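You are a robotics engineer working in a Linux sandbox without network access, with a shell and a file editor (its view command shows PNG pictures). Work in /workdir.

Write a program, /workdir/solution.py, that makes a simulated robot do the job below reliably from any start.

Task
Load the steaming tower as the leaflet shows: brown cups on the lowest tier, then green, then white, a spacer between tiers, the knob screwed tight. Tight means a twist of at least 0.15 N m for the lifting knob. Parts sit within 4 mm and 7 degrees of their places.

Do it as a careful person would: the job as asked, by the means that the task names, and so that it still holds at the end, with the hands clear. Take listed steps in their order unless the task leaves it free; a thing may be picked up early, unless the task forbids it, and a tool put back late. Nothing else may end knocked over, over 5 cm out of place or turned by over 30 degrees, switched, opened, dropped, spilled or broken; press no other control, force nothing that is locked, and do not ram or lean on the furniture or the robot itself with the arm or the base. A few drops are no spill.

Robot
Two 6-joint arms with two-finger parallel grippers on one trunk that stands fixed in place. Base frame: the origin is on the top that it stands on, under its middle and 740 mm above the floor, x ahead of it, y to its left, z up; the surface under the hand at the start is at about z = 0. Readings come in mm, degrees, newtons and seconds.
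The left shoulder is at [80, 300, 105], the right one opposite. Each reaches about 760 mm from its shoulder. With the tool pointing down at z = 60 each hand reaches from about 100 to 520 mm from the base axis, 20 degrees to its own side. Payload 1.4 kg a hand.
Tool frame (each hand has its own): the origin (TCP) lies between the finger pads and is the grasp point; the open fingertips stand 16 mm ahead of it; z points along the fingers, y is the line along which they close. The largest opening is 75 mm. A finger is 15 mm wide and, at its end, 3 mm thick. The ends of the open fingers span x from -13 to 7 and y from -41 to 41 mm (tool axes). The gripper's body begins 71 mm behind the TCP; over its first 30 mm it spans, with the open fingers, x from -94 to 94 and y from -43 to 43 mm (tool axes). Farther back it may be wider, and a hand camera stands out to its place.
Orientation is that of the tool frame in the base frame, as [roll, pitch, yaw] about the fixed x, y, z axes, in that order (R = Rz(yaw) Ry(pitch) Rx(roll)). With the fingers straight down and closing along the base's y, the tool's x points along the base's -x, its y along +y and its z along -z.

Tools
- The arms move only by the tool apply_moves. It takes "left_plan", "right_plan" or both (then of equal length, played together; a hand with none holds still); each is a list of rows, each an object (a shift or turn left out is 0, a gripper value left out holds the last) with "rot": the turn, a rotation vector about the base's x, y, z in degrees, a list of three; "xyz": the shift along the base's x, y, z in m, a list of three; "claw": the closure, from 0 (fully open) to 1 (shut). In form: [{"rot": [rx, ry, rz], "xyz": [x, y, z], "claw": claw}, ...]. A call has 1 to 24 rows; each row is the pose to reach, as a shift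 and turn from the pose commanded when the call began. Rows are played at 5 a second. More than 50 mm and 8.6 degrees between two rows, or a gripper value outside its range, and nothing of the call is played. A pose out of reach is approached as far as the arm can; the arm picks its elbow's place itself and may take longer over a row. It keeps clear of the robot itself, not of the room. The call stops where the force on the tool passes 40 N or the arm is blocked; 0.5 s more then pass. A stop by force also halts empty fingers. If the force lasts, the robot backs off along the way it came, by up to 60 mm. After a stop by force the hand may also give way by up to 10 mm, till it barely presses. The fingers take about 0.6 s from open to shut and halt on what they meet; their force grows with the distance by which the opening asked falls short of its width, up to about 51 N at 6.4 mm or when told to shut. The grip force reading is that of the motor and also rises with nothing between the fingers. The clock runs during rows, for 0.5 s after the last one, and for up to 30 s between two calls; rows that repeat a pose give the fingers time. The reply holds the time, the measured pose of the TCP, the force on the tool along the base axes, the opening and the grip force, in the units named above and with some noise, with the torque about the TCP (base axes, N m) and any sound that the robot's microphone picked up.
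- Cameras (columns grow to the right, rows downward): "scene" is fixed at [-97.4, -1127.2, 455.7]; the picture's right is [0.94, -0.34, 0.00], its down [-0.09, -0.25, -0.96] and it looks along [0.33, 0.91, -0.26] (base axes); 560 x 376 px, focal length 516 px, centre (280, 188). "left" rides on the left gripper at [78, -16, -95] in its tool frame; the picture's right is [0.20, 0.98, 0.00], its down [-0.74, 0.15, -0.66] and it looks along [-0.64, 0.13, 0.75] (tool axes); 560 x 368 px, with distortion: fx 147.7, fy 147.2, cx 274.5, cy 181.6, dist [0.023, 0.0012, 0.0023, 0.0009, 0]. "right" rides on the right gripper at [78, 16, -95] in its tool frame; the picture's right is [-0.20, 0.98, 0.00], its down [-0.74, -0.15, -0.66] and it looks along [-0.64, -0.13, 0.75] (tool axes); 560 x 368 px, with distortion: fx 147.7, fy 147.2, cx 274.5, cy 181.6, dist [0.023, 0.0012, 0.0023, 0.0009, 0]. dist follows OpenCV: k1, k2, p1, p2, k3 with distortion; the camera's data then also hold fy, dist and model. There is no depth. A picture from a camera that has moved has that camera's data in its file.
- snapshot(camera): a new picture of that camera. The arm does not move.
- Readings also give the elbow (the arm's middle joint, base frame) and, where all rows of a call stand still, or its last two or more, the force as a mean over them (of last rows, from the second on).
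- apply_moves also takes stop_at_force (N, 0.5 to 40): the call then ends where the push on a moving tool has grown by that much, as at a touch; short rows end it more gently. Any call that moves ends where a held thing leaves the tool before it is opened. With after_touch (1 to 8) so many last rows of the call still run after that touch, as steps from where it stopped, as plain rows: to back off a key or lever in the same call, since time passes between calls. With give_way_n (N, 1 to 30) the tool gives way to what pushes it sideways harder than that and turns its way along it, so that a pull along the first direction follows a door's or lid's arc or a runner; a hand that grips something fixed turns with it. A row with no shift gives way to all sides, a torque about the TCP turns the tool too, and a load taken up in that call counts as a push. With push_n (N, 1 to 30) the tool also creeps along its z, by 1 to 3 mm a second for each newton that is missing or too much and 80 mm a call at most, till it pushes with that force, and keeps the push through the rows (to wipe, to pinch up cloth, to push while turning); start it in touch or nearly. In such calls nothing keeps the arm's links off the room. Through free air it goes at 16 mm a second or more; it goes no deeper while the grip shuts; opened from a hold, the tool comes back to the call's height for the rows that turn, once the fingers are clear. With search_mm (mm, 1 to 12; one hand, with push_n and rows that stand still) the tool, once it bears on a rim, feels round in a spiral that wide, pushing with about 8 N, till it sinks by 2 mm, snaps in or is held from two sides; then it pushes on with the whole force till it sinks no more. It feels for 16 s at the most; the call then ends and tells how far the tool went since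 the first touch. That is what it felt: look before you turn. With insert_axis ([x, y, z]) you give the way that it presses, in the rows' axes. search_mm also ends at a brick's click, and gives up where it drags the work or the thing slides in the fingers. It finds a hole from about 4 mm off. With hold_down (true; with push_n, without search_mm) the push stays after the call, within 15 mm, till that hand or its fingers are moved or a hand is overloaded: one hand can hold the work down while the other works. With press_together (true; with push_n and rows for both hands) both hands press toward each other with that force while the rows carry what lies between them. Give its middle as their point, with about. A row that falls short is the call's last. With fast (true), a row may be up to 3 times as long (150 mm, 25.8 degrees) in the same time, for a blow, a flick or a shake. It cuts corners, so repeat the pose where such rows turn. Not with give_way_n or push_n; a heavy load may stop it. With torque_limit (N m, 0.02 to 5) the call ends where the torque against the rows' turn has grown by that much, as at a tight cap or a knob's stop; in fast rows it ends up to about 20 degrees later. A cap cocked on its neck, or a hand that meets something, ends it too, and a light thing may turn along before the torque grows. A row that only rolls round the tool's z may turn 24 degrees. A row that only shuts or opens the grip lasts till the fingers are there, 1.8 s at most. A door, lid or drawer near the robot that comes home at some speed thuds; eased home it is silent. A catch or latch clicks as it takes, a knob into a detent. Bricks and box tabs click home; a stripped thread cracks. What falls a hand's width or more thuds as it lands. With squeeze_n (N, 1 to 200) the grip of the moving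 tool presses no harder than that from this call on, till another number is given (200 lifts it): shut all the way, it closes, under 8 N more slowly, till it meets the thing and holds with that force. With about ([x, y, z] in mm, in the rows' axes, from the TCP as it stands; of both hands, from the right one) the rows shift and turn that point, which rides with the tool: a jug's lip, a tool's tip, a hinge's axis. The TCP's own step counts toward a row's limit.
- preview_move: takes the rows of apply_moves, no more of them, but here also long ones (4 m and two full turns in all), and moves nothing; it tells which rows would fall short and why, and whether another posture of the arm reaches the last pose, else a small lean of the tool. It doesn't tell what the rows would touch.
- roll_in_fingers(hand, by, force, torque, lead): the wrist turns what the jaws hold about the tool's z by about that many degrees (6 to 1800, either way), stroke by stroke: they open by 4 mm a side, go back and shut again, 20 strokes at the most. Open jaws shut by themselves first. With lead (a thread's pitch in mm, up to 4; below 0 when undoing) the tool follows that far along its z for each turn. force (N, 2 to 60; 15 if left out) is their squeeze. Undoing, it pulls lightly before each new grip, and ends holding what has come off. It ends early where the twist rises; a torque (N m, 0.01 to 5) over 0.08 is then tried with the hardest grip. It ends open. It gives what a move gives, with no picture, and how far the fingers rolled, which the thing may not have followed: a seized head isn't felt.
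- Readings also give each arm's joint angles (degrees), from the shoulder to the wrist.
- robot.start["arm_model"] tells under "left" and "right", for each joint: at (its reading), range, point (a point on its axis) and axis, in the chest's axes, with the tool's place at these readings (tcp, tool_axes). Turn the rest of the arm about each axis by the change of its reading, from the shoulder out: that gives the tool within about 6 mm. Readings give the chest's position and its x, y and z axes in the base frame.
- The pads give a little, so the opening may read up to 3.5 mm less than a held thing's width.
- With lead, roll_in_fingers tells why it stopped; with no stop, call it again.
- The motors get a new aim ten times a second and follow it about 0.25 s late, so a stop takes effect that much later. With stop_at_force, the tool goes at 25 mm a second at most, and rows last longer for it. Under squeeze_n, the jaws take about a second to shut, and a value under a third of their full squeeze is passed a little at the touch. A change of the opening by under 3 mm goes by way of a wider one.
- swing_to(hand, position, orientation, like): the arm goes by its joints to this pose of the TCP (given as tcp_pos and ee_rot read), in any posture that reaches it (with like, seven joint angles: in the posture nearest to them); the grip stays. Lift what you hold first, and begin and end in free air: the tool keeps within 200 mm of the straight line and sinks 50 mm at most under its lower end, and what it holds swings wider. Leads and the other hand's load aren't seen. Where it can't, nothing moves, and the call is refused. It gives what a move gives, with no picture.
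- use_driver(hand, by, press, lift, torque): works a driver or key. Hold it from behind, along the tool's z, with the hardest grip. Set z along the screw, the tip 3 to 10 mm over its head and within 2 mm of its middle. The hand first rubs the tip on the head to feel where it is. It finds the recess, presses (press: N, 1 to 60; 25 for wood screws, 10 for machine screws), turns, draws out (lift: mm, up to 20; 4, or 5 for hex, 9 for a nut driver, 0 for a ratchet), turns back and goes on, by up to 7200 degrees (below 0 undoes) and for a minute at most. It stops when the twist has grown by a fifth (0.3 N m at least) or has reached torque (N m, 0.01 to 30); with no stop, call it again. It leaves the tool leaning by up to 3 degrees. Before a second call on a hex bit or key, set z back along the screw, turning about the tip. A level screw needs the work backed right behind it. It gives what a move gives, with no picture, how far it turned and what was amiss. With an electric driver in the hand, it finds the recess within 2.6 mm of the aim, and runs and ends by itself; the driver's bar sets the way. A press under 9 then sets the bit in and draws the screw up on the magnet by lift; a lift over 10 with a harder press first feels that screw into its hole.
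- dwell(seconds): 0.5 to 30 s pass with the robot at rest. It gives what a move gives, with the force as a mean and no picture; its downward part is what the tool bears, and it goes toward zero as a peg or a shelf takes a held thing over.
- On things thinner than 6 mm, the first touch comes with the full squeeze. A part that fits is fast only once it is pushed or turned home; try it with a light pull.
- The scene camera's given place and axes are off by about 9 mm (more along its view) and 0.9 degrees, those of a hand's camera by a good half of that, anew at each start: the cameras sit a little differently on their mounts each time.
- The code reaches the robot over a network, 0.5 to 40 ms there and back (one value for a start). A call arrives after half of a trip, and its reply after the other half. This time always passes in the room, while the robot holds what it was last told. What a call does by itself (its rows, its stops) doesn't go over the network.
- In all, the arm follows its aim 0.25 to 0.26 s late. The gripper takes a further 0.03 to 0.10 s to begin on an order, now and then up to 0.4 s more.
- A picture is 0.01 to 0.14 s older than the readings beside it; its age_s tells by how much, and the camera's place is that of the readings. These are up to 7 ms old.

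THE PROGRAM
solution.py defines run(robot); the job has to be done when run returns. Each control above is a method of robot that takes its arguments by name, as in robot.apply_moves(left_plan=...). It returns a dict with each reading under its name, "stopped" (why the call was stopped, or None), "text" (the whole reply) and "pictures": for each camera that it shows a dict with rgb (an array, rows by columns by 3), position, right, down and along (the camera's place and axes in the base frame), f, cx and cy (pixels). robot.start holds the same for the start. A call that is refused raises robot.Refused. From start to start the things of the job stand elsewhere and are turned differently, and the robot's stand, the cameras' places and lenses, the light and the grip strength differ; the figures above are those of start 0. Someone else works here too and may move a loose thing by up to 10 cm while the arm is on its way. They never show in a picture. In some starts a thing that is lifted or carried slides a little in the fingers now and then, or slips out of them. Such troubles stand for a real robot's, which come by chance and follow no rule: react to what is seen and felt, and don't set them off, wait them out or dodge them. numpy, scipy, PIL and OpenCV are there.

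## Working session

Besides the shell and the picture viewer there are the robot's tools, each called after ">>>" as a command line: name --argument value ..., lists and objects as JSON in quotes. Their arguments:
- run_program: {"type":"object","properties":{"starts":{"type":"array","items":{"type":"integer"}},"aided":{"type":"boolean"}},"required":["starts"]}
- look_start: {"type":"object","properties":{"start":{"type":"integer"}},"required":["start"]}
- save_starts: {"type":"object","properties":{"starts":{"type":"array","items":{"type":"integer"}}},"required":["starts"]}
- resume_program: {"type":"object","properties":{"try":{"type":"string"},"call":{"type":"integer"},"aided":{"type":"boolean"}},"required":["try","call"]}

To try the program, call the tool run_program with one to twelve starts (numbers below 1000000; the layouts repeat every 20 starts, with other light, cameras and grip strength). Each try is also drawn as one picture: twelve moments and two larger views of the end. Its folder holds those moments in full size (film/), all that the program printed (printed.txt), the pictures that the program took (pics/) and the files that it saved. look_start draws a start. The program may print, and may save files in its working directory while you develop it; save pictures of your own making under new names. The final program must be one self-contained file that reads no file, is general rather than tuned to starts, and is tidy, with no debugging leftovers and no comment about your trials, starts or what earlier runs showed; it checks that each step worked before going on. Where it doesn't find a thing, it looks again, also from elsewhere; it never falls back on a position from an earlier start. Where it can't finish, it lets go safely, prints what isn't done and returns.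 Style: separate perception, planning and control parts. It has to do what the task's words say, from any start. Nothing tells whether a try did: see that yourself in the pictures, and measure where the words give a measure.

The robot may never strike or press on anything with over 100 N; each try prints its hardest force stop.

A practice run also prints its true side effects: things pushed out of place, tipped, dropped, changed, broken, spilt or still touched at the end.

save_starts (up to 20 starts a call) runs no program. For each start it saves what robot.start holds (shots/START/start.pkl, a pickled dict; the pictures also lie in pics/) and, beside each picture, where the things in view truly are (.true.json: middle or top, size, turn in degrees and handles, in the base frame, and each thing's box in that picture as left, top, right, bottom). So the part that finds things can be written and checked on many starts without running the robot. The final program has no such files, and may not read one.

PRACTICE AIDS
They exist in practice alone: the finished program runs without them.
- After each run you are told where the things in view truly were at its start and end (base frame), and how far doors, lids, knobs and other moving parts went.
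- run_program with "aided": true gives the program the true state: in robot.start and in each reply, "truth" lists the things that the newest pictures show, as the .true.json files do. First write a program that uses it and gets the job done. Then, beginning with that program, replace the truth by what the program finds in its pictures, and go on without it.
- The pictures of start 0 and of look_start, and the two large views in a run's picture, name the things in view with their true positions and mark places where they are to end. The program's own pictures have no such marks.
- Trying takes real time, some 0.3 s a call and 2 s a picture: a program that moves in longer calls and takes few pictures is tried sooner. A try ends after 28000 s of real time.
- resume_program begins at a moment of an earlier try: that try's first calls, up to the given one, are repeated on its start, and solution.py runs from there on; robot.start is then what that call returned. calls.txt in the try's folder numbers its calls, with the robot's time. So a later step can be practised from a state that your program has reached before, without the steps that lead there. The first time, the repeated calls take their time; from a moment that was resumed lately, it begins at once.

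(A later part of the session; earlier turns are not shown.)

```bash
cd /workdir; wc -l src/*.py; cat src/10_head.py src/15_model.py
```

```text
  156 src/10_head.py
   67 src/15_model.py
  335 src/20_view.py
  371 src/30_calib.py
  416 src/40_plan.py
  187 src/50_control.py
  323 src/60_job.py
 1855 total
"""Loads the steaming tower: cups, spacers and tiers in the leaflet's order, then the knob.

Lengths are in mm, angles in radians, poses are 4 x 4 matrices in the base frame.
The file has five parts: models, perception, planning, control and the job itself.
"""
import copy
import functools
import itertools
from dataclasses import dataclass, field

import cv2
import numpy as np
from scipy import ndimage
from scipy.optimize import least_squares
from scipy.spatial import ConvexHull
from scipy.spatial.transform import Rotation

# ======================================================================================
# Models: geometry, the parts, the arms
# ======================================================================================

DEG = np.pi / 180
QUARTER = np.pi / 2
X, Y, Z = range(3)


def turn(axis, angle):
    """The pose (or array of poses) turned about a coordinate axis."""
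    angle = np.asarray(angle, float)
    pose = np.zeros(angle.shape + (4, 4))
    i, j = (axis + 1) % 3, (axis + 2) % 3
    pose[..., axis, axis] = pose[..., 3, 3] = 1
    pose[..., i, i] = pose[..., j, j] = np.cos(angle)
    pose[..., j, i] = np.sin(angle)
    pose[..., i, j] = -pose[..., j, i]
    return pose


def shift(x=0.0, y=0.0, z=0.0):
    pose = np.eye(4)
    pose[:3, 3] = x, y, z
    return pose


def inverse(pose):
    return np.linalg.inv(pose)


def carry(pose, points):
    return points @ pose[:3, :3].T + pose[:3, 3]


def twist(step):
    """The pose made of a shift and a rotation vector."""
    pose = shift(*step[:3])
    pose[:3, :3] = Rotation.from_rotvec(step[3:]).as_matrix()
    return pose


def gap(a, b):
    """The shift and rotation vector that lead from pose a to pose b, in a's axes."""
    between = inverse(a) @ b
    spin = Rotation.from_matrix(between[..., :3, :3]).as_rotvec()
    return np.concatenate([between[..., :3, 3], spin], axis=-1)


def norm(vectors):
    return np.linalg.norm(vectors, axis=-1)


def wrap(angle, period=2 * np.pi):
    return (angle + period / 2) % period - period / 2


def yaw_of(pose):
    return np.arctan2(pose[1, 0], pose[0, 0])


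def lean_of(pose):
    return np.arccos(np.clip(pose[2, 2], -1, 1))


def upright(xy, z=0.0, yaw=0.0):
    return shift(xy[0], xy[1], z) @ turn(Z, yaw)


def compass(count, start=0.0):
    """Level unit vectors, evenly spread."""
    angles = start + np.arange(count) * 2 * np.pi / count
    return np.c_[np.cos(angles), np.sin(angles), np.zeros(count)]


# A part's frame lies on its axis, in the face that the camera measures: the rim of a cup
# or spacer, the top of the knob, the upper side of a disc. FACE is its height over the foot.
CUPS = ("brown cup", "green cup", "white cup")
FACE = {**dict.fromkeys(CUPS, 26.0), "spacer": 26.0, "knob": 28.0, "tier": 3.3, "base": 19.3}
RADIUS = {**dict.fromkeys(CUPS, 26.0), "spacer": 10.0, "knob": 15.0, "tier": 82.0, "base": 82.0}
PROFILE = {**dict.fromkeys(CUPS, ((26, 0), (26, -10), (16, -26))), "spacer": ((10.2, 0), (10.2, -26)),    # (radius, height)
           "knob": ((10.2, 0), (14.7, -4), (14, -14), (10.2, -28)), "tier": ((82, 0), (82, -3.3))}
WEIGHT = {**dict.fromkeys(CUPS, 0.5), "spacer": 0.2, "knob": 0.2, "tier": 2.7}     # N
DISCS = ("tier", "base")
HOLES = 50 * compass(4)
HOLE_RADIUS, HUB_RADIUS = 22.0, 12.0
HUB_TOP, COLLAR_TOP, POST_TOP, STUD_TOP, SEATED_RIM = 13.7, 13.7, 94.5, 112.7, 14.0    # over a disc's face
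THREAD_LENGTH, PITCH = 6.3, 1.0
TIGHT = 0.2     # N m beyond what it takes to turn the loose knob
TIER_PLAY = 5 * DEG
VENTS = np.vstack([radius * compass(4, QUARTER / 2 + aside)
                   for radius, aside in ((30, 0), (46, 0), (60, 0), (72, 0.11), (72, -0.11))])

SIDE = {"left": -1, "right": 1}
UPPER_ARM, FOREARM, WRIST, TOOL = (0, 0, 264), (-60, 0, 245), (0, 0, 74.03), (44, 0, 166.27)
SHOULDER_OFFSET = 20.0
JOINT_LOW = np.array([-140, -88, 28, -88, -88, -118]) * DEG
JOINT_HIGH = np.array([140, 118, 175, 88, 88, 118]) * DEG
MOUNT = {"left": twist([78, -16, -95, -0.5995, -0.4896, 1.3038]),
         "right": twist([78, 16, -95, -0.5135, -0.6330, 1.6895])}


def shoulder(hand):
    return np.array([60.0, -300.0 * SIDE[hand], 105.0])


def chain(joints):
    """Tool pose(s) relative to the arm's first joint."""
    q = np.moveaxis(np.asarray(joints), -1, 0)
    return (turn(Z, q[0]) @ shift(SHOULDER_OFFSET) @ turn(Y, q[1]) @ shift(*UPPER_ARM)
            @ turn(Y, q[2]) @ shift(*FOREARM) @ turn(Y, q[3]) @ shift(*WRIST)
            @ turn(X, q[4]) @ turn(Z, q[5]) @ shift(*TOOL))


def forward(hand, joints):
    """Tool pose(s) as the motors reckon them."""
    return shift(*shoulder(hand)) @ chain(joints)


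def backward(hand, pose):
    """Joint angles for tool pose(s) as the motors reckon them, regardless of the joints' limits."""
    wrist = (pose @ shift(*-np.array(TOOL)))[..., :3, 3] - shoulder(hand)
    swing = np.arctan2(wrist[..., 1], wrist[..., 0])
    rest = turn(Z, -swing) @ pose
    pitch = np.arctan2(rest[..., 0, 2], rest[..., 2, 2]) % (2 * np.pi)
    out = norm(wrist[..., :2]) - SHOULDER_OFFSET - WRIST[2] * np.sin(pitch)
    up = wrist[..., 2] - WRIST[2] * np.cos(pitch)
    upper, fore = norm(UPPER_ARM), norm(FOREARM)
    cosine = (out ** 2 + up ** 2 - upper ** 2 - fore ** 2) / (2 * upper * fore)
    bend = np.arccos(np.clip(cosine, -1, 1))
    lift = np.arctan2(out, up) - np.arctan2(fore * np.sin(bend), upper + fore * cosine)
    elbow = bend + np.arctan2(-FOREARM[0], FOREARM[2])
    return np.stack([swing, lift, elbow, pitch - lift - elbow, -np.arcsin(rest[..., 1, 2]),
                     np.arctan2(rest[..., 1, 0], rest[..., 1, 1])], axis=-1)


def within_limits(joints, margin=0.0):
    return ((joints > JOINT_LOW + margin) & (joints < JOINT_HIGH - margin)).all(axis=-1)


def gravity_torques(joints):
    """Rough load of the arm's own weight on each joint, in N m."""
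    pitch = np.cumsum(np.moveaxis(joints, -1, 0)[1:4], axis=0)
    hand = 1.3 * np.sin(pitch[2])
    fore = hand + 4.4 * np.sin(pitch[1] - 0.24)
    upper = fore + 7.8 * np.sin(pitch[0])
    return np.stack([0 * hand, upper, fore, hand, 0 * hand, 0 * hand], axis=-1)


class ArmModel:
    """Where an arm's tool and camera truly are, given its joint readings.

    The errors are each joint's offset, its play and its give under load, then a twist of the
    arm's stand and a twist of the camera on its mount."""

    SPREAD = np.r_[np.r_[0.5, 0.7, 0.7, 2.5, 2.0, 2.5, [0.1] * 6, [0.15] * 6] * DEG,
                   10, 4, 3, np.r_[0.3, 1.2, 0.2] * DEG, 4, 4, 5, [0.5 * DEG] * 3]

    def __init__(self, hand, rest):
        self.hand = hand
        self.errors = np.zeros(len(self.SPREAD))
        self.expected = self.errors.copy()
        # The readings are truest at the rest posture: errors that move the TCP there are unlikely.
        drift = np.array([(self.tool(rest, nudge=1e-5 * unit) - self.tool(rest))[:3, 3] / 1e-5
                          for unit in np.eye(len(self.SPREAD))])
        self.certainty = np.diag(self.SPREAD ** -2.0) + drift @ drift.T

    def play(self, lag, nudge=0.0):
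        return (self.errors + nudge)[6:12] * np.tanh(lag / (0.2 * DEG))

    def tool(self, joints, lag=0.0, nudge=0.0):
        offset, _, give, stand, _ = np.split(self.errors + nudge, 5)
        true = joints + offset + self.play(lag, nudge) + give * gravity_torques(joints)
        return shift(*shoulder(self.hand)) @ twist(stand) @ chain(true)

    def mount(self, nudge=0.0):
        return MOUNT[self.hand] @ twist((self.errors + nudge)[-6:])

    def camera(self, joints, lag=0.0, nudge=0.0):
        return self.tool(joints, lag, nudge) @ self.mount(nudge)

    def joints(self, pose):
        """The joint readings at which the tool truly has the given pose(s)."""
        offset, _, give, stand, _ = np.split(self.errors, 5)
        foot = shift(*shoulder(self.hand))
        joints = backward(self.hand, foot @ inverse(foot @ twist(stand)) @ pose) - offset
        return joints - give * gravity_torques(joints - give * gravity_torques(joints))


def box(xs, ys, zs):
    return np.array(list(itertools.product(xs, ys, zs)), float)


def hand_pieces(hand, opening):
    """Corners of the convex pieces of a hand in its tool frame; the camera's own come last."""
    half, side = opening / 2, SIDE[hand]
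    neck = box((-30, 7.5), (0, 8), [-15])
    finger = [np.r_[box((-5, 5), (0, 3), [16]), neck], np.r_[neck, box((-75, 7.5), (0, 24), [-55])],
              box((-94, 7.5), (0, 24), (-57, -70))]
    pieces = [(piece + [0, half, 0]) * [1, way, 1] for way in (-1, 1) for piece in finger]
    pieces += [box((-94, 7.5), (-38, 38), (-61, -71)), box((-86, -2), (-46, 46), (-71, -90))]
    pieces += [np.vstack([31 * compass(12) + [-TOOL[0], 0, z] for z in (-98, -195)])]
    pieces += [carry(MOUNT[hand], box((-13, 13), (-13, 13), (-25, 0)))]
    pieces += [np.r_[box([-15], (-6, 6), (-112, -124)), box([85], 16 * side + np.r_[-6, 6], (-98, -110))]]
    return pieces
```

```bash
cd /workdir; cat src/20_view.py
```

```text
# ======================================================================================
# Perception: pictures
# ======================================================================================

# Colours as (log red/green, log blue/green), in a picture balanced on the table top.
TABLE, WHITE = (-0.2, -0.07), (0.0, 0.0)
YELLOW, ORANGE, LIME = (0.12, -0.76), (0.56, -0.57), (-0.18, -0.32)


def tint(rgb):
    logs = np.log(np.maximum(rgb[..., :3], 0) + 0.03)
    return logs[..., ::2] - logs[..., 1:2]


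def likeness(tints, colour, spread):
    away = (tints - np.float32(colour)) / np.float32(spread)
    return np.exp(-0.5 * (away[..., 0] ** 2 + away[..., 1] ** 2))


def greyness(tints):
    """0 on the table, 1 on anything grey or warmer."""
    return np.clip(1 + (0.65 * tints[..., 0] + 0.35 * tints[..., 1]) / 0.155, 0, 1)


def bare(rgb):
    """Where the colours are those of the bare table."""
    return (likeness(tint(rgb), TABLE, (0.07, 0.05)) > 0.4) & (rgb[..., 1] > 0.5)


def brightness(rgb):
    return rgb[..., :3] @ np.float32([0.45, 0.35, 0.2])


def table_colour(rgb):
    """The mean colour of the table top: the commonest greenish one in the picture."""
    small = cv2.resize(rgb, None, fx=0.25, fy=0.25, interpolation=cv2.INTER_AREA)
    small = small.reshape(-1, 3).astype(np.float32)
    tints = tint(small / 140)
    weight = likeness(tints, TABLE, 0.06) * (small[:, 1] > 60)
    for spread in (0.04, 0.02, 0.02, 0.02):
        weight = likeness(tints, np.average(tints, 0, weight + 1e-9), spread) * (small[:, 1] > 60)
    return np.average(small, 0, weight + 1e-9)


def grid(half, step):
    """Points of a level square; columns run along x, rows along y."""
    line = np.arange(-round(half / step), round(half / step) + 1, dtype=np.float32) * step
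    x, y = np.meshgrid(line, line)
    return np.dstack([x, y, np.zeros_like(x)])


def ring_mean(image, step, inner, outer):
    radius = norm(grid(outer, step))
    kernel = ((radius >= inner) & (radius <= outer)).astype(np.float32)
    return cv2.filter2D(image.astype(np.float32), -1, kernel / kernel.sum(),
                        borderType=cv2.BORDER_CONSTANT)


def peaks(score, least, apart):
    """Row and column of the local maxima, best first."""
    tops = np.argwhere((score > least) & (score >= cv2.dilate(score, np.ones((apart, apart)))))
    return sorted(map(tuple, tops), key=lambda at: -score[at])


class Lens:
    def __init__(self, picture):
        self.focal = np.array([picture["f"], picture.get("fy", picture["f"])])
        self.centre = np.array([picture["cx"], picture["cy"]]) - 0.5
        self.distortion = picture.get("dist", np.zeros(5))

    def pixels(self, points):
        """Column and row of points in the camera's frame; those behind it land far outside."""
        depth = np.maximum(points[..., 2], 1e-3)
        x, y = np.clip(points[..., 0] / depth, -9, 9), np.clip(points[..., 1] / depth, -9, 9)
        k1, k2, p1, p2, k3 = self.distortion
        r = x * x + y * y
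        gain = 1 + r * (k1 + r * (k2 + r * k3))
        bent = np.stack([x * gain + 2 * p1 * x * y + p2 * (r + 2 * x * x),
                         y * gain + p1 * (r + 2 * y * y) + 2 * p2 * x * y], axis=-1)
        return bent * self.focal + self.centre


class View:
    """A hand camera's picture, balanced on the table, with the pose that it was taken from."""

    def __init__(self, rgb, lens, table, camera):
        balance = np.exp([TABLE[0], 0, TABLE[1]]) / table
        self.image = np.dstack([rgb * balance.astype(np.float32), np.ones(rgb.shape[:2])]).astype(np.float32)
        self.lens, self.camera = lens, camera

    def copy(self):
        return copy.deepcopy(self)

    def pixels(self, frame, points):
        return self.lens.pixels(carry(inverse(self.camera) @ frame, points))

    def eye(self, frame):
        return (inverse(frame) @ self.camera)[:3, 3]

    def sample(self, frame, points, method=cv2.INTER_LINEAR):
        """Colours at a 2-D array of points of a frame, and which of them can be seen."""
        values = cv2.remap(self.image, self.pixels(frame, points).astype(np.float32), None, method)
        return values[..., :3], values[..., 3] > 0.99

    def paint(self, mask, frame, pieces, value=1):
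        """Marks in a mask where convex pieces, given by their corners, appear."""
        for corners in pieces:
            local = carry(inverse(self.camera) @ frame, corners)
            local = local[local[:, 2] > 0.2 * norm(local)]
            if len(local) > 2:
                cv2.fillConvexPoly(mask, cv2.convexHull(self.lens.pixels(local).round().astype(np.int32)), value)

    def hide(self, frame, pieces, margin=1, windows=()):
        mask = np.zeros(self.image.shape[:2], np.uint8)
        self.paint(mask, frame, pieces)
        self.paint(mask, frame, windows, 0)
        self.image[cv2.dilate(mask, np.ones((2 * margin + 1,) * 2)) > 0, 3] = 0

    def pixel_size(self, frame, points, ways):
        """How far an edge across each way must move to move by one pixel."""
        here = self.pixels(frame, points)
        out = self.pixels(frame, points + ways) - here
        along = self.pixels(frame, points + np.cross([0, 0, 1], ways)) - here
        return norm(along) / (abs(out[:, 0] * along[:, 1] - out[:, 1] * along[:, 0]) + 1e-9) + 1e-3


@dataclass
class Sighting:
    kind: str
    pose: np.ndarray
    information: np.ndarray     # inverse covariance of a twist of that pose
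    share: float                # how much of the part's outline or pattern was found


def adjust(view, frame, points, ways, offsets, slack, blur=0.0, roughness=0.05):
    """Moves a frame so that points of its plane appear shifted by offsets along their ways.

    slack bounds the six parts of the twist, blur a common bias of the offsets in pixels.
    Gives the new frame, its information matrix and which points agree with it."""
    ray = points - view.eye(frame)
    pull = ways - np.outer((ray * ways).sum(1) / ray[:, 2], [0, 0, 1])
    size = view.pixel_size(frame, points, ways)
    noise = 0.25 * size + roughness
    system = np.c_[pull, np.cross(points, pull), size] / noise[:, None]
    wanted = offsets / noise
    prior = np.diag(1 / (np.r_[slack, blur] + 1e-6) ** 2)
    weight = np.ones(len(points))
    for scale in (12, 8, 5, 3, 2, 2, 2):
        normal = system.T @ (system * weight[:, None])
        step = np.linalg.solve(normal + prior, system.T @ (weight * wanted))
        miss = system @ step - wanted
        weight = 1 / (1 + (miss / scale) ** 2) ** 2
    information = normal[:6, :6] - np.outer(normal[:6, 6], normal[6, :6]) / (normal + prior)[6, 6]
    return frame @ twist(step[:6]), information, abs(miss) < 2.5


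def radial_edges(view, frame, points, ways, reach, mix, order=1):
    """Offsets along ways to a colour mix's steepest fall (order 1) or sharpest ridge (order 2),
    where there is one, and where one could be seen."""
    steps = np.linspace(-reach - 1.5, reach + 1.5, 41)
    rgb, seen = view.sample(frame, points[:, None] + steps[:, None] * ways[:, None], cv2.INTER_CUBIC)
    pitch, levels = steps[1] - steps[0], rgb @ np.float32(mix)
    levels -= levels.mean(1, keepdims=True)
    mark = -ndimage.gaussian_filter1d(levels, 0.4 * order / pitch, order=order, mode="nearest")
    rows, best = np.arange(len(points)), mark[:, 1:-1].argmax(1) + 1
    before, top, after = (mark[rows, best + k] for k in (-1, 0, 1))
    offsets = steps[best] + pitch * np.clip(0.5 * (before - after) / (before - 2 * top + after - 1e-9), -1, 1)
    clear = ndimage.minimum_filter1d(seen, int(2 / pitch) | 1)[rows, best]
    strong = top * (view.pixel_size(frame, points, ways) / pitch) ** order > 0.03 / order ** 2
    return offsets, clear & strong & (abs(offsets) < reach), clear & seen[:, len(steps) // 2]


def outline(eye, circles, ways, choose):
    """Outline of coaxial circles (radius, height) as seen on the plane through the origin."""
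    radius, height = np.array(circles, float).T
    scale = eye[2] / (eye[2] - height)
    rims = (np.outer(1 - scale, eye * [1, 1, 0])[:, None] + (scale * radius)[:, None, None] * ways)
    return rims[choose((rims * ways).sum(2), axis=0), np.arange(len(ways))]


@dataclass(frozen=True)
class Outline:
    """The clearest outline of a round part."""
    circles: tuple
    choose: callable        # argmin for the circles' overlap, argmax for their hull
    mix: tuple              # of the colours that marks it
    order: int = 1          # 1 for an edge, 2 for a ridge
    roughness: float = 0.05


OUTLINES = {
    "brown cup": Outline(((24.1, -0.3), (23.0, -2.1)), np.argmin, (0, 0.5, 0.5)),
    "green cup": Outline(((24.0, -0.4), (22.85, -2.3)), np.argmin, (1, 0.5, -0.8)),
    "white cup": Outline(((12.55, -1.7),), np.argmax, (1, 0, -1), roughness=0.9),
    "spacer": Outline(((9.2, -0.5),), np.argmax, (1, 0, 0), order=2),
    "knob": Outline(PROFILE["knob"], np.argmax, (0, -1, 0), roughness=0.3),
}
RIM_WAYS = compass(48)
LOOSE, LEVEL, SLIDING = (40, 40, 40, 0.1, 0.1, 0.2), (40, 40, 0, 0, 0, 0.2), (0.2, 0.2, 5, 0, 0, 0)


def rim_offsets(view, kind, frame, reach):
    """Points of a round part's outline, their outward ways and how far out they are seen;
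    then how many points could have been seen."""
    mark = OUTLINES[kind]
    points = outline(view.eye(frame), mark.circles, RIM_WAYS, mark.choose)
    offsets, found, clear = radial_edges(view, frame, points, RIM_WAYS, reach + 2 * mark.roughness, mark.mix, mark.order)
    return points[found], RIM_WAYS[found], offsets[found], clear.sum()


def fit_round(view, kind, frame, slack=LOOSE, reaches=(5, 3, 2)):
    """Fits a round part's outline, beginning at a rough pose."""
    for reach in reaches:
        points, ways, offsets, _ = rim_offsets(view, kind, frame, reach)
        if len(points) < 16:
            return None
        frame, information, agree = adjust(view, frame, points, ways, offsets, (*slack[:5], 0), blur=0.4,
                                           roughness=OUTLINES[kind].roughness)
    information[5] = information[:, 5] = 0
    return Sighting(kind, frame, information / 3, agree.sum() / len(RIM_WAYS))


def find_cups(view, frame, half):
    """Cups whose rims lie near the plane of a frame, within a square around its origin."""
    step, points = 3.0, grid(half, 3.0)
    rgb, seen = view.sample(frame, points)
    tints, lit = tint(rgb), seen & (rgb.max(2) > 0.5)
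    white = likeness(tints, WHITE, 0.09) * lit
    patterns = ((likeness(tints, YELLOW, (0.14, 0.25)) * lit, white),
                (white, likeness(tints, LIME, (0.08, 0.13)) * lit),
                (likeness(tints, ORANGE, 0.18) * lit, white))
    cups = []
    for kind, (topping, filling) in zip(CUPS, patterns):
        score = ring_mean(topping, step, 0, 11) * ring_mean(filling, step, 16, 22)
        for at in peaks(score, 0.22, 13)[:8]:
            cup = fit_round(view, kind, frame @ shift(*points[at]))
            if cup and cup.share > 0.65:
                cups.append(cup)
    return cups


def find_spacers(view, frame, half):
    """Spacers: a grey ring round a dark bore, with the table or its mirror image all round."""
    step, points = 1.5, grid(half, 1.5)
    rgb, seen = view.sample(frame, points)
    tints, light = tint(rgb), np.log(rgb[..., 0] + 0.1)
    grey, warm = greyness(tints), tints[..., 0] > 0.07
    ring = ring_mean(light, step, 7.5, 10.5)
    score = (np.clip(ring - ring_mean(light, step, 0, 6), 0, 0.6)
             * np.clip(ring_mean(grey - 2 * warm, step, 7, 10.5) - 1.5 * ring_mean(grey * seen, step, 14, 20), 0, 1)
             * (ring > ring_mean(light, step, 14, 20) - 0.25) * (ring_mean(seen, step, 0, 12) > 0.99))
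    spacers = [fit_round(view, "spacer", frame @ shift(*points[at]), LEVEL, (3, 2))
               for at in peaks(score, 0.08, 15)[:6]]
    return [spacer for spacer in spacers if spacer and spacer.share > 0.6]


def find_knobs(view, frame, half):
    """Knobs: a round black head with little else that is black near it."""
    step, points = 2.0, grid(half, 2.0)
    rgb, seen = view.sample(frame @ shift(z=-8), points)
    light = brightness(rgb)
    around = ring_mean(light * seen, step, 26, 40) / (ring_mean(seen, step, 26, 40) + 1e-3)
    black = (light < 0.6 * around) & (norm(tint(rgb)) < 0.25)
    score = ring_mean(black & seen, step, 0, 15) - 2 * ring_mean((light < 0.4) & seen, step, 28, 36)
    knobs = [fit_round(view, "knob", frame @ shift(*points[at]), LEVEL, (6, 4, 3))
             for at in peaks(score, 0.5, 15)[:6]]
    return [knob for knob in knobs if knob and knob.share > 0.7]


def hollowness(light, size):
    """The least and the mean curvature of brightness: both are high on a dark spot of that size."""
    light = light - light.mean(axis=(-2, -1), keepdims=True)
    xx, yy, xy = (size ** 2 * ndimage.gaussian_filter(light, size, order, mode="nearest", axes=(-2, -1))
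                  for order in ((0, 2), (2, 0), (1, 1)))
    return (xx + yy) / 2 - np.hypot((xx - yy) / 2, xy), (xx + yy) / 2


def vent_offsets(view, frame, reach):
    """As rim_offsets, for a disc's steam vents; each counts twice, along x and along y."""
    step = 0.5
    window = grid(reach + 5, step)
    side, rim = len(window), 10
    rgb, seen = view.sample(frame, (VENTS[:, None, None] + window).reshape(-1, side, 3))
    light = np.log(brightness(rgb) + 0.06).reshape(-1, side, side)
    hollow, depth = hollowness(light, 1.6 / step)
    clear = ndimage.minimum_filter(seen.reshape(light.shape), (1, 13, 13))
    points, offsets = [], []
    for k, vent in enumerate(VENTS):
        inner = hollow[k, rim:-rim, rim:-rim]
        row, column = np.add(np.unravel_index(inner.argmax(), inner.shape), rim)
        inside = rim < min(row, column) and max(row, column) < side - rim - 1
        if inside and inner.max() > 0.02 and clear[k, row, column]:
            near = np.s_[row - 3:row + 4, column - 3:column + 4]
            weight = np.maximum(depth[k][near] - 0.6 * depth[k][near].max(), 0)
            points += [vent, vent]
            offsets += list(np.tensordot(weight, window[near][..., :2]) / weight.sum())
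    ways = np.tile(np.eye(3)[:2], (len(points) // 2, 1))
    return np.reshape(points, (-1, 3)), ways, np.array(offsets), 2 * clear[:, side // 2, side // 2].sum()


def fit_disc(view, kind, frame, reaches=(6, 4, 2, 1.5), slack=LOOSE):
    """Fits the pattern of steam vents, beginning at a rough pose."""
    for reach in reaches:
        points, ways, offsets, _ = vent_offsets(view, frame, reach)
        if len(points) < 12:
            return None
        frame, information, agree = adjust(view, frame, points, ways, offsets, slack)
    return Sighting(kind, frame, information, agree.reshape(-1, 2).all(1).sum() / len(VENTS))


def disc_template(step, yaw, scale):
    points = grid(100, step) / scale
    template = np.select([norm(points) < RADIUS["tier"], norm(points) < RADIUS["tier"] + 10], [1, -1])
    for hole in carry(turn(Z, yaw), HOLES):
        template[norm(points - hole) < HOLE_RADIUS] = -1
    return (template / abs(template).sum()).astype(np.float32)


def find_discs(view, frame, half, scales=(0.92, 1.0, 1.08)):
    """Empty discs near the plane of a frame, within a square around its origin."""
    step, points = 4.0, grid(half, 4.0)
    rgb, seen = view.sample(frame, points)
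    metal = (np.clip(4 * greyness(tint(rgb)) - 2, -1, 1) * seen).astype(np.float32)
    shapes = list(itertools.product(np.arange(9) * QUARTER / 9, scales))
    scores = np.array([cv2.filter2D(metal, -1, disc_template(step, *shape), borderType=cv2.BORDER_CONSTANT)
                       for shape in shapes])
    discs, eye = [], view.eye(frame)
    for at in peaks(scores.max(0), 0.42, 31)[:4]:
        yaw, scale = shapes[scores[:, at[0], at[1]].argmax()]
        disc = fit_disc(view, "tier", frame @ shift(*(eye + (points[at] - eye) / scale)) @ turn(Z, yaw))
        if disc and disc.share >= 0.45:
            discs.append(disc)
    return discs
```

```bash
cd /workdir; cat src/30_calib.py
```

```text
# ======================================================================================
# Perception: calibration and the map of the table
# ======================================================================================


@dataclass(eq=False)
class Shot:
    """A picture with the arm's readings; its sightings are kept in the camera's frame."""
    hand: str
    rgb: np.ndarray
    joints: np.ndarray
    lag: np.ndarray
    opening: float
    sightings: list = field(default_factory=list)


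def adjoint(pose):
    """Takes a twist from the frame that a pose describes to the frame that it is given in."""
    turned = pose[:3, :3]
    return np.block([[turned, np.cross(pose[:3, 3], turned.T).T], [np.zeros((3, 3)), turned]])


def group(kinds, places, quality, radius):
    """For each sighting, the best sighting of its kind nearby."""
    leaders, leader_of = [], np.zeros(len(kinds), int)
    for k in np.argsort(quality)[::-1]:
        near = [j for j in leaders if kinds[j] == kinds[k] and norm(places[j] - places[k]) < radius]
        leader_of[k] = min(near, key=lambda j: norm(places[j] - places[k]), default=k)
        leaders += [] if near else [k]
    return leader_of


SHOT_SPREAD = np.array([0.5, 0.5, 0.5, 0.15 * DEG, 0.15 * DEG, 0.15 * DEG])


def bundle(models, shots, radius, settled):
    """Fits both arm models so that all sightings agree on level parts that stand on the table.

    Sightings within the radius count as one part. Until the models have settled, each arm
    keeps its own parts, and a disc may be a tier or the base."""
    seen = [(n, sighting) for n, shot in enumerate(shots) for sighting in shot.sightings]
    joints, lags = (np.array([getattr(shot, name) for shot in shots]) for name in ("joints", "lag"))
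    arm_of = [list(models).index(shot.hand) for shot in shots]

    def cameras(nudge=0.0):
        return np.array([m.camera(joints, lags, nudge) for m in models.values()])[arm_of, range(len(shots))]

    poses = cameras()[[n for n, _ in seen]] @ np.array([s.pose for _, s in seen])
    is_disc = np.array([s.kind in DISCS for _, s in seen])
    kinds = [(s.kind, settled or arm_of[n]) for n, s in seen]
    nearness = [-norm(s.pose[:3, 3]) for _, s in seen]
    leaders, part_of = np.unique(group(kinds, poses[:, :2, 3], nearness, radius), return_inverse=True)
    parts = np.array([[*poses[k, :3, 3], yaw_of(poses[k])] for k in leaders])
    between = (FACE["tier"] + FACE["base"]) / 2
    disc_height = np.where(parts[:, 2] > between, FACE["base"], FACE["tier"]) if settled else between
    heights = np.where(is_disc[leaders], disc_height, FACE[CUPS[0]])
    firmness = np.where(is_disc[leaders] & (not settled), 8.0, np.where(is_disc[leaders], 0.2, 0.6)) ** -2.0

    count = len(ArmModel.SPREAD)
    first_shot = count * len(models)
    first_part = first_shot + 6 * len(shots)
    wobble = np.zeros((len(shots), 6))
    for tolerance in (400, 100, 30, 15):
        normal = np.diag(np.r_[np.zeros(first_shot), np.tile(SHOT_SPREAD ** -2.0, len(shots)),
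                               np.outer(firmness, [0, 0, 1, 0]).ravel() + 1e-6])
        slope = np.r_[np.zeros(first_shot), (wobble / SHOT_SPREAD ** 2).ravel(),
                      np.outer(firmness * (parts[:, 2] - heights), [0, 0, 1, 0]).ravel()]
        for k, model in enumerate(models.values()):
            own = np.s_[k * count:(k + 1) * count]
            normal[own, own] = model.certainty
            slope[own] = model.certainty @ (model.errors - model.expected)
        camera = cameras()
        effect = np.stack([gap(camera, cameras(1e-5 * unit)) / 1e-5 for unit in np.eye(count)], axis=-1)
        for (n, sighting), p in zip(seen, part_of):
            pose = camera[n] @ twist(wobble[n]) @ sighting.pose
            spin = wrap(parts[p, 3] - yaw_of(pose), QUARTER) * (sighting.kind in DISCS)
            miss = gap(upright(parts[p], parts[p, 2], yaw_of(pose) + spin), pose)
            by_camera = adjoint(inverse(sighting.pose))
            by_part = np.zeros((6, 4))
            by_part[:3, :3], by_part[5, 3] = -pose[:3, :3].T, -(sighting.kind in DISCS)
            jacobian = np.c_[by_camera @ effect[n], by_camera, by_part]
            weight = sighting.information / (1 + miss @ sighting.information @ miss / tolerance)
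            columns = np.r_[count * arm_of[n] + np.arange(count), first_shot + 6 * n + np.arange(6),
                            first_part + 4 * p + np.arange(4)]
            normal[np.ix_(columns, columns)] += jacobian.T @ weight @ jacobian
            slope[columns] += jacobian.T @ weight @ miss
        step = -np.linalg.solve(normal, slope)
        for model, change in zip(models.values(), step[:first_shot].reshape(-1, count)):
            model.errors += change
        wobble += step[first_shot:first_part].reshape(-1, 6)
        parts += step[first_part:].reshape(-1, 4)


# Straight stretches of the fingers' outline as the left camera sees it, for shut jaws.
FINGER_EDGES = np.array([
    [[7.8, -22.7, -52.3], [8.0, -9.9, -22.9]], [[8.0, -9.9, -22.9], [2.2, -1.1, 14.4]],
    [[-3.7, 0.0, 12.2], [-16.4, 0.0, -1.2]], [[-16.4, 0.0, -1.2], [-46.1, -2.1, -33.4]],
    [[8.1, 11.4, -29.9], [6.7, 22.5, -52.4]], [[2.6, 1.3, 14.3], [8.1, 11.4, -29.9]],
    [[-18.4, 0.0, 0.3], [-5.1, 0.1, 15.4]], [[-44.8, 1.8, -29.0], [-18.4, 0.0, 0.3]]])


def fit_mount(model, lens, shots):
    """Finds how the camera sits on the hand from the open fingers' outline in its pictures."""
    grey = np.mean([shot.rgb.mean(2) for shot in shots], axis=0)
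    ends = FINGER_EDGES + np.outer(np.repeat([-1, 1], 4), [0, shots[0].opening / 2, 0])[:, None]
    share = np.linspace(0.1, 0.9, 9)[:, None, None]
    points = (ends[:, 0] * (1 - share) + ends[:, 1] * share) * [1, -SIDE[model.hand], 1]
    spread, errors = model.SPREAD[-6:], model.errors[-6:].copy()

    def pixels(errors):
        return lens.pixels(carry(inverse(MOUNT[model.hand] @ twist(errors)), points))

    for reach in (8, 4, 2):
        guess = pixels(errors)
        along = guess[-1] - guess[0]
        outward = along[:, ::-1] * [-1, 1] * SIDE[model.hand] / norm(along)[:, None]
        steps = np.arange(-reach, reach, 0.1)
        lines = guess + steps[:, None, None, None] * outward
        levels = ndimage.map_coordinates(grey, [lines[..., 1], lines[..., 0]])
        rise = ndimage.gaussian_filter1d(levels, 6, axis=0, order=1, mode="nearest")
        edge = guess + steps[(rise / (levels + 60)).argmax(0)][..., None] * outward
        fit = least_squares(lambda e: np.r_[((pixels(e) - edge) * outward).sum(2).ravel() / 0.5,
                                            (e - model.errors[-6:]) / spread],
                            errors, loss="cauchy", x_scale=spread)
        errors = fit.x
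    model.expected[-6:] = model.errors[-6:] = errors
    model.certainty[-6:, -6:] += inverse(inverse(fit.jac.T @ fit.jac) + np.diag((0.1 * spread) ** 2))


def calibrate(models, shots):
    for radius, settled in ((0, False), (30, False), (40, True), (15, True)):
        bundle(models, shots, radius, settled)


class Room:
    """What stands fixed on and round the table: all space that no look at bare table went through."""

    CELL, CORNER, SHAPE = 8.0, np.array([-120.0, -880.0, 4.0]), (112, 221, 44)

    def __init__(self):
        self.unknown = np.ones(self.SHAPE, bool)
        self.cells = np.moveaxis(np.indices(self.SHAPE, np.float32), 0, -1) * self.CELL + self.CORNER
        self.distance = None

    def carve(self, view, parts):
        """Clears the space between the camera and the table or a known part."""
        clear = bare(cv2.blur(view.image, (3, 3))).astype(np.uint8)
        for part in parts:
            view.paint(clear, part.pose, part.corners(5))
        clear = cv2.morphologyEx(clear, cv2.MORPH_OPEN, np.ones((5, 5))) * (view.image[..., 3] > 0)
        cells, eye = self.cells[self.unknown], view.camera[:3, 3]
        column, row = view.pixels(np.eye(4), cells).T
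        passed = ndimage.map_coordinates(clear, [row, column], order=0) > 0
        self.unknown[self.unknown] = ~(passed & (eye[2] - cells[:, 2] > 0.35 * norm(cells - eye)))

    def finish(self):
        """Things stand on the table, so a column is empty above its lowest clear cell; what
        could not be seen from behind is taken to lean back as a leaflet does."""
        solid = np.logical_and.accumulate(self.unknown, axis=2)
        ceiling = 30 + 2.5 * self.CELL * ndimage.distance_transform_edt(solid[..., 0])
        solid &= self.cells[..., 2] < ceiling[..., None]
        self.distance = (ndimage.distance_transform_edt(~solid) - 0.5) * self.CELL

    def clearance(self, points):
        index = np.moveaxis((points - self.CORNER) / self.CELL, -1, 0)
        return ndimage.map_coordinates(self.distance, index, order=1, mode="nearest")


@dataclass(eq=False)
class Part:
    kind: str
    pose: np.ndarray
    votes: int = 1
    seen_from: float = np.inf

    def cylinders(self):
        """Its solid shape as (radius, top) over the face."""
        return {"tier": ((82, 0), (HUB_RADIUS, HUB_TOP)),
                "base": ((82, 0), (HUB_RADIUS, COLLAR_TOP), (6.5, POST_TOP), (3, STUD_TOP)),
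                }.get(self.kind, ((RADIUS[self.kind], 0),))

    def corners(self, margin=0.0, depth=None):
        """Corners of convex pieces that enclose it, down to its foot or to a depth under its face."""
        bottom = -(depth or FACE[self.kind])
        return [np.vstack([(radius + margin) * compass(16) + [0, 0, z] for z in (bottom, top)])
                for radius, top in self.cylinders()]

    def shell(self):
        """Rings of points on its surface."""
        return [radius * compass(24) + [0, 0, z] for radius, z in PROFILE[self.kind]]

    def windows(self):
        """Corners of the openings through which it lets the camera see."""
        return [hole + (HOLE_RADIUS - 1.5) * compass(16) - [0, 0, 1.5] for hole in HOLES if self.kind == "tier"]


class Tower:
    """The base, and what has been put on it, with poses in the base disc's frame."""

    def __init__(self, pose):
        self.pose = pose
        self.stack = []
        self.play = 0.0     # the post's turn against the pose, which follows the uppermost disc

    def parts(self):
        return [Part("base", self.pose)] + [Part(part.kind, self.pose @ part.pose) for part in self.stack]

    def deck(self):
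        """The pose of the uppermost disc."""
        return [np.eye(4), *(part.pose for part in self.stack if part.kind == "tier")][-1]

    def column(self):
        """The height up to which the post is filled."""
        return max([part.pose[2, 3] + part.cylinders()[-1][1] for part in self.stack
                    if part.kind in ("spacer", "tier")], default=COLLAR_TOP)

    def seats(self, kind):
        """Where the next part of a kind may go."""
        if kind not in CUPS:
            return [shift(z=self.column() + FACE[kind]) @ turn(Z, self.play)]
        seats = [self.deck() @ upright(hole, SEATED_RIM) for hole in HOLES]
        return [seat for seat in seats if all(norm(gap(seat, part.pose)[:3]) > 20 for part in self.stack)]

    def on_deck(self):
        return [part for part in self.stack if part.kind != "tier" and part.pose[2, 3] > self.deck()[2, 3]]

    def deck_view(self, view, pose):
        """The view with all masked that stands on the uppermost disc."""
        view = view.copy()
        for part in self.on_deck():
            view.hide(pose @ part.pose, part.corners(-1, depth=10 if part.kind in CUPS else None), 0)
        return view

    def fit(self, view, pose, reaches):
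        """Fits the uppermost vents and cups, beginning at a rough pose. Gives the support and the pose."""
        deck_view, deck = self.deck_view(view, pose), self.deck()
        cups = [part for part in self.on_deck() if part.kind in CUPS[:2]]
        sway = 0.04 * (deck[2, 3] > 0 and 0 < len(self.on_deck()) < 4)      # a tier tips under a one-sided load
        for reach in reaches:
            marks = [vent_offsets(deck_view, pose @ deck, reach)]
            for cup in cups:
                place = (inverse(deck) @ cup.pose)[:3, 3]
                points, ways, offsets, visible = rim_offsets(view, cup.kind, pose @ deck @ shift(*place), reach)
                marks.append(((points + place)[::4], ways[::4], offsets[::4], visible / 4))
            points, ways, offsets, visible = (np.concatenate(list(map(np.atleast_1d, m))) for m in zip(*marks))
            if len(points) < 12:
                return 0, pose
            frame, _, agree = adjust(view, pose @ deck, points, ways, offsets, (40, 40, 0.5, sway, sway, 0.2))
            pose = frame @ inverse(deck)
        return agree.sum() * (agree.sum() >= max(14, 0.5 * visible.sum())), pose

    def search(self, view):
        """Rough poses of the tower near its last one, by the pattern of the uppermost vents."""
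        step, half = 1.0, 215
        rgb, seen = view.sample(self.pose @ self.deck(), grid(half, step))
        spots = hollowness(np.log(brightness(rgb) + 0.06), 1.6 / step)[0] * ndimage.minimum_filter(seen, 7)
        spots = ndimage.gaussian_filter(ndimage.maximum_filter(np.clip(spots / 0.04, 0.2, 1), 3), 1)
        edge, best = 75, []
        for yaw in np.arange(-45, 45, 1.5) * DEG:
            corners = (carry(turn(Z, yaw), VENTS)[:, :2] + edge).round().astype(int)
            size = 2 * (half - edge) + 1
            score = sum(spots[y:y + size, x:x + size] for x, y in corners)
            row, column = np.unravel_index(score.argmax(), score.shape)
            best.append((score.max(), (column + edge - half, row + edge - half), yaw))
        return [self.pose @ self.deck() @ upright(xy, yaw=yaw) @ inverse(self.deck())
                for _, xy, yaw in sorted(best)[:-4:-1]]

    def track(self, view, widely=True):
        """Updates the tower's pose from a view; tells whether it was found."""
        support, pose = self.fit(view, self.pose, (5, 4, 2, 1.5))
        if not support and widely:
            support, pose = max((self.fit(view, pose, (3, 3, 1.5)) for pose in self.search(view)), key=lambda fit: fit[0])
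        if support:
            slack = TIER_PLAY * (self.deck()[2, 3] > 0)
            self.play = np.clip(self.play - wrap(yaw_of(pose) - yaw_of(self.pose)), -slack, slack)
            self.pose = upright((pose @ self.deck())[:2, 3], FACE["base"], yaw_of(pose))
        return support


def find_landmarks(view):
    """Cups and discs in the camera's frame, found without trusting the camera's pose."""
    centre = carry(view.camera, np.array([0, 0, 120.0]))
    found = find_cups(view, upright(centre, FACE[CUPS[0]]), 380) + find_discs(view, upright(centre, 11), 420)
    return [Sighting(s.kind, inverse(view.camera) @ s.pose, s.information, s.share) for s in found]


def refit(view, kind, pose, slack):
    """The exact pose of a part near a pose; that pose itself if the part cannot be made out."""
    fit = fit_disc(view, kind, pose) if kind in DISCS else fit_round(view, kind, pose, slack, (4, 2))
    return fit.pose if fit and fit.share > (0.35 if kind in DISCS else 0.55) else pose


def find_parts(view, kinds, centre, half):
    """Sightings of parts that stand on the table round a place."""
    found = []
    if set(kinds) & set(CUPS):
        found += find_cups(view, upright(centre, FACE[CUPS[0]]), half)
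    if "spacer" in kinds:
        found += find_spacers(view, upright(centre, FACE["spacer"]), half)
    if "knob" in kinds:
        found += find_knobs(view, upright(centre, FACE["knob"]), half)
    if set(kinds) & set(DISCS):
        for disc in find_discs(view, upright(centre, 11), half + 80, scales=(1.0,)):
            disc.kind = min(DISCS, key=lambda kind: abs(FACE[kind] - disc.pose[2, 3]))
            found.append(disc)
    eye, parts = view.camera[:3, 3], []
    for sighting in found:
        ray = sighting.pose[:3, 3] - eye
        stretch = (FACE[sighting.kind] - eye[2]) / ray[2]
        if sighting.kind in kinds and abs(stretch - 1) < 0.07 and -ray[2] > 0.35 * norm(ray):
            yaw = yaw_of(sighting.pose) if sighting.kind in DISCS else 0.0
            parts.append(Part(sighting.kind, upright(eye + stretch * ray, FACE[sighting.kind], yaw),
                              seen_from=norm(ray) ** 2 / -ray[2]))
    return parts


class World:
    """The loose parts that have been seen on the table, the tower and the room."""

    COUNT = {**dict.fromkeys(CUPS, 4), "spacer": 2, "tier": 2, "knob": 1, "base": 1}

    def __init__(self):
        self.candidates = []
        self.tower = None
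        self.room = Room()

    def missing(self, kind):
        """How many of a kind are not yet on the tower."""
        return self.COUNT[kind] - sum(part.kind == kind for part in (self.tower.parts() if self.tower else []))

    def loose(self, kind):
        ranked = sorted((part for part in self.candidates if part.kind == kind), key=lambda part: -part.votes)
        return ranked[:self.missing(kind)]

    def parts(self):
        return [part for kind in self.COUNT for part in self.loose(kind)] + self.tower.parts()

    def forget(self, part):
        self.candidates = [other for other in self.candidates if other is not part]

    def doubt(self, part):
        part.votes //= 3
        if not part.votes:
            self.forget(part)

    def update(self, view):
        """Notes the parts in a view, and forgets those whose place is bare. Gives the parts seen."""
        if self.tower:
            self.tower.track(view, widely=norm(view.eye(self.tower.pose)[:2]) < 250)
            view = view.copy()
            for part in self.tower.parts():
                view.hide(part.pose, part.corners())
        centre = carry(view.camera, np.array([0, 0, 120.0]))
        seen = []
        for new in find_parts(view, [kind for kind in self.COUNT if self.missing(kind)], centre, 330):
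            near = [part for part in self.candidates if part.kind == new.kind
                    and norm(part.pose[:2, 3] - new.pose[:2, 3]) < max(RADIUS[part.kind], 14)]
            part = max(near, key=lambda part: part.votes, default=new)
            self.candidates = [other for other in self.candidates if other not in near] + [part]
            part.votes += bool(near)
            if new.seen_from < 1.3 * part.seen_from or norm(part.pose[:2, 3] - new.pose[:2, 3]) > new.seen_from / 80:
                part.pose, part.seen_from = new.pose, new.seen_from
            seen.append(part)
        for part in self.candidates:
            ring = {"spacer": 9, "knob": 9, "tier": 22, "base": 22}.get(part.kind, 10)
            rgb, visible = view.sample(part.pose, np.array([ring * compass(16), ring / 2 * compass(16)]))
            if part not in seen and (bare(rgb) & visible).mean() > 0.9 and norm(view.eye(part.pose)) < 380:
                self.forget(part)
        return seen
```

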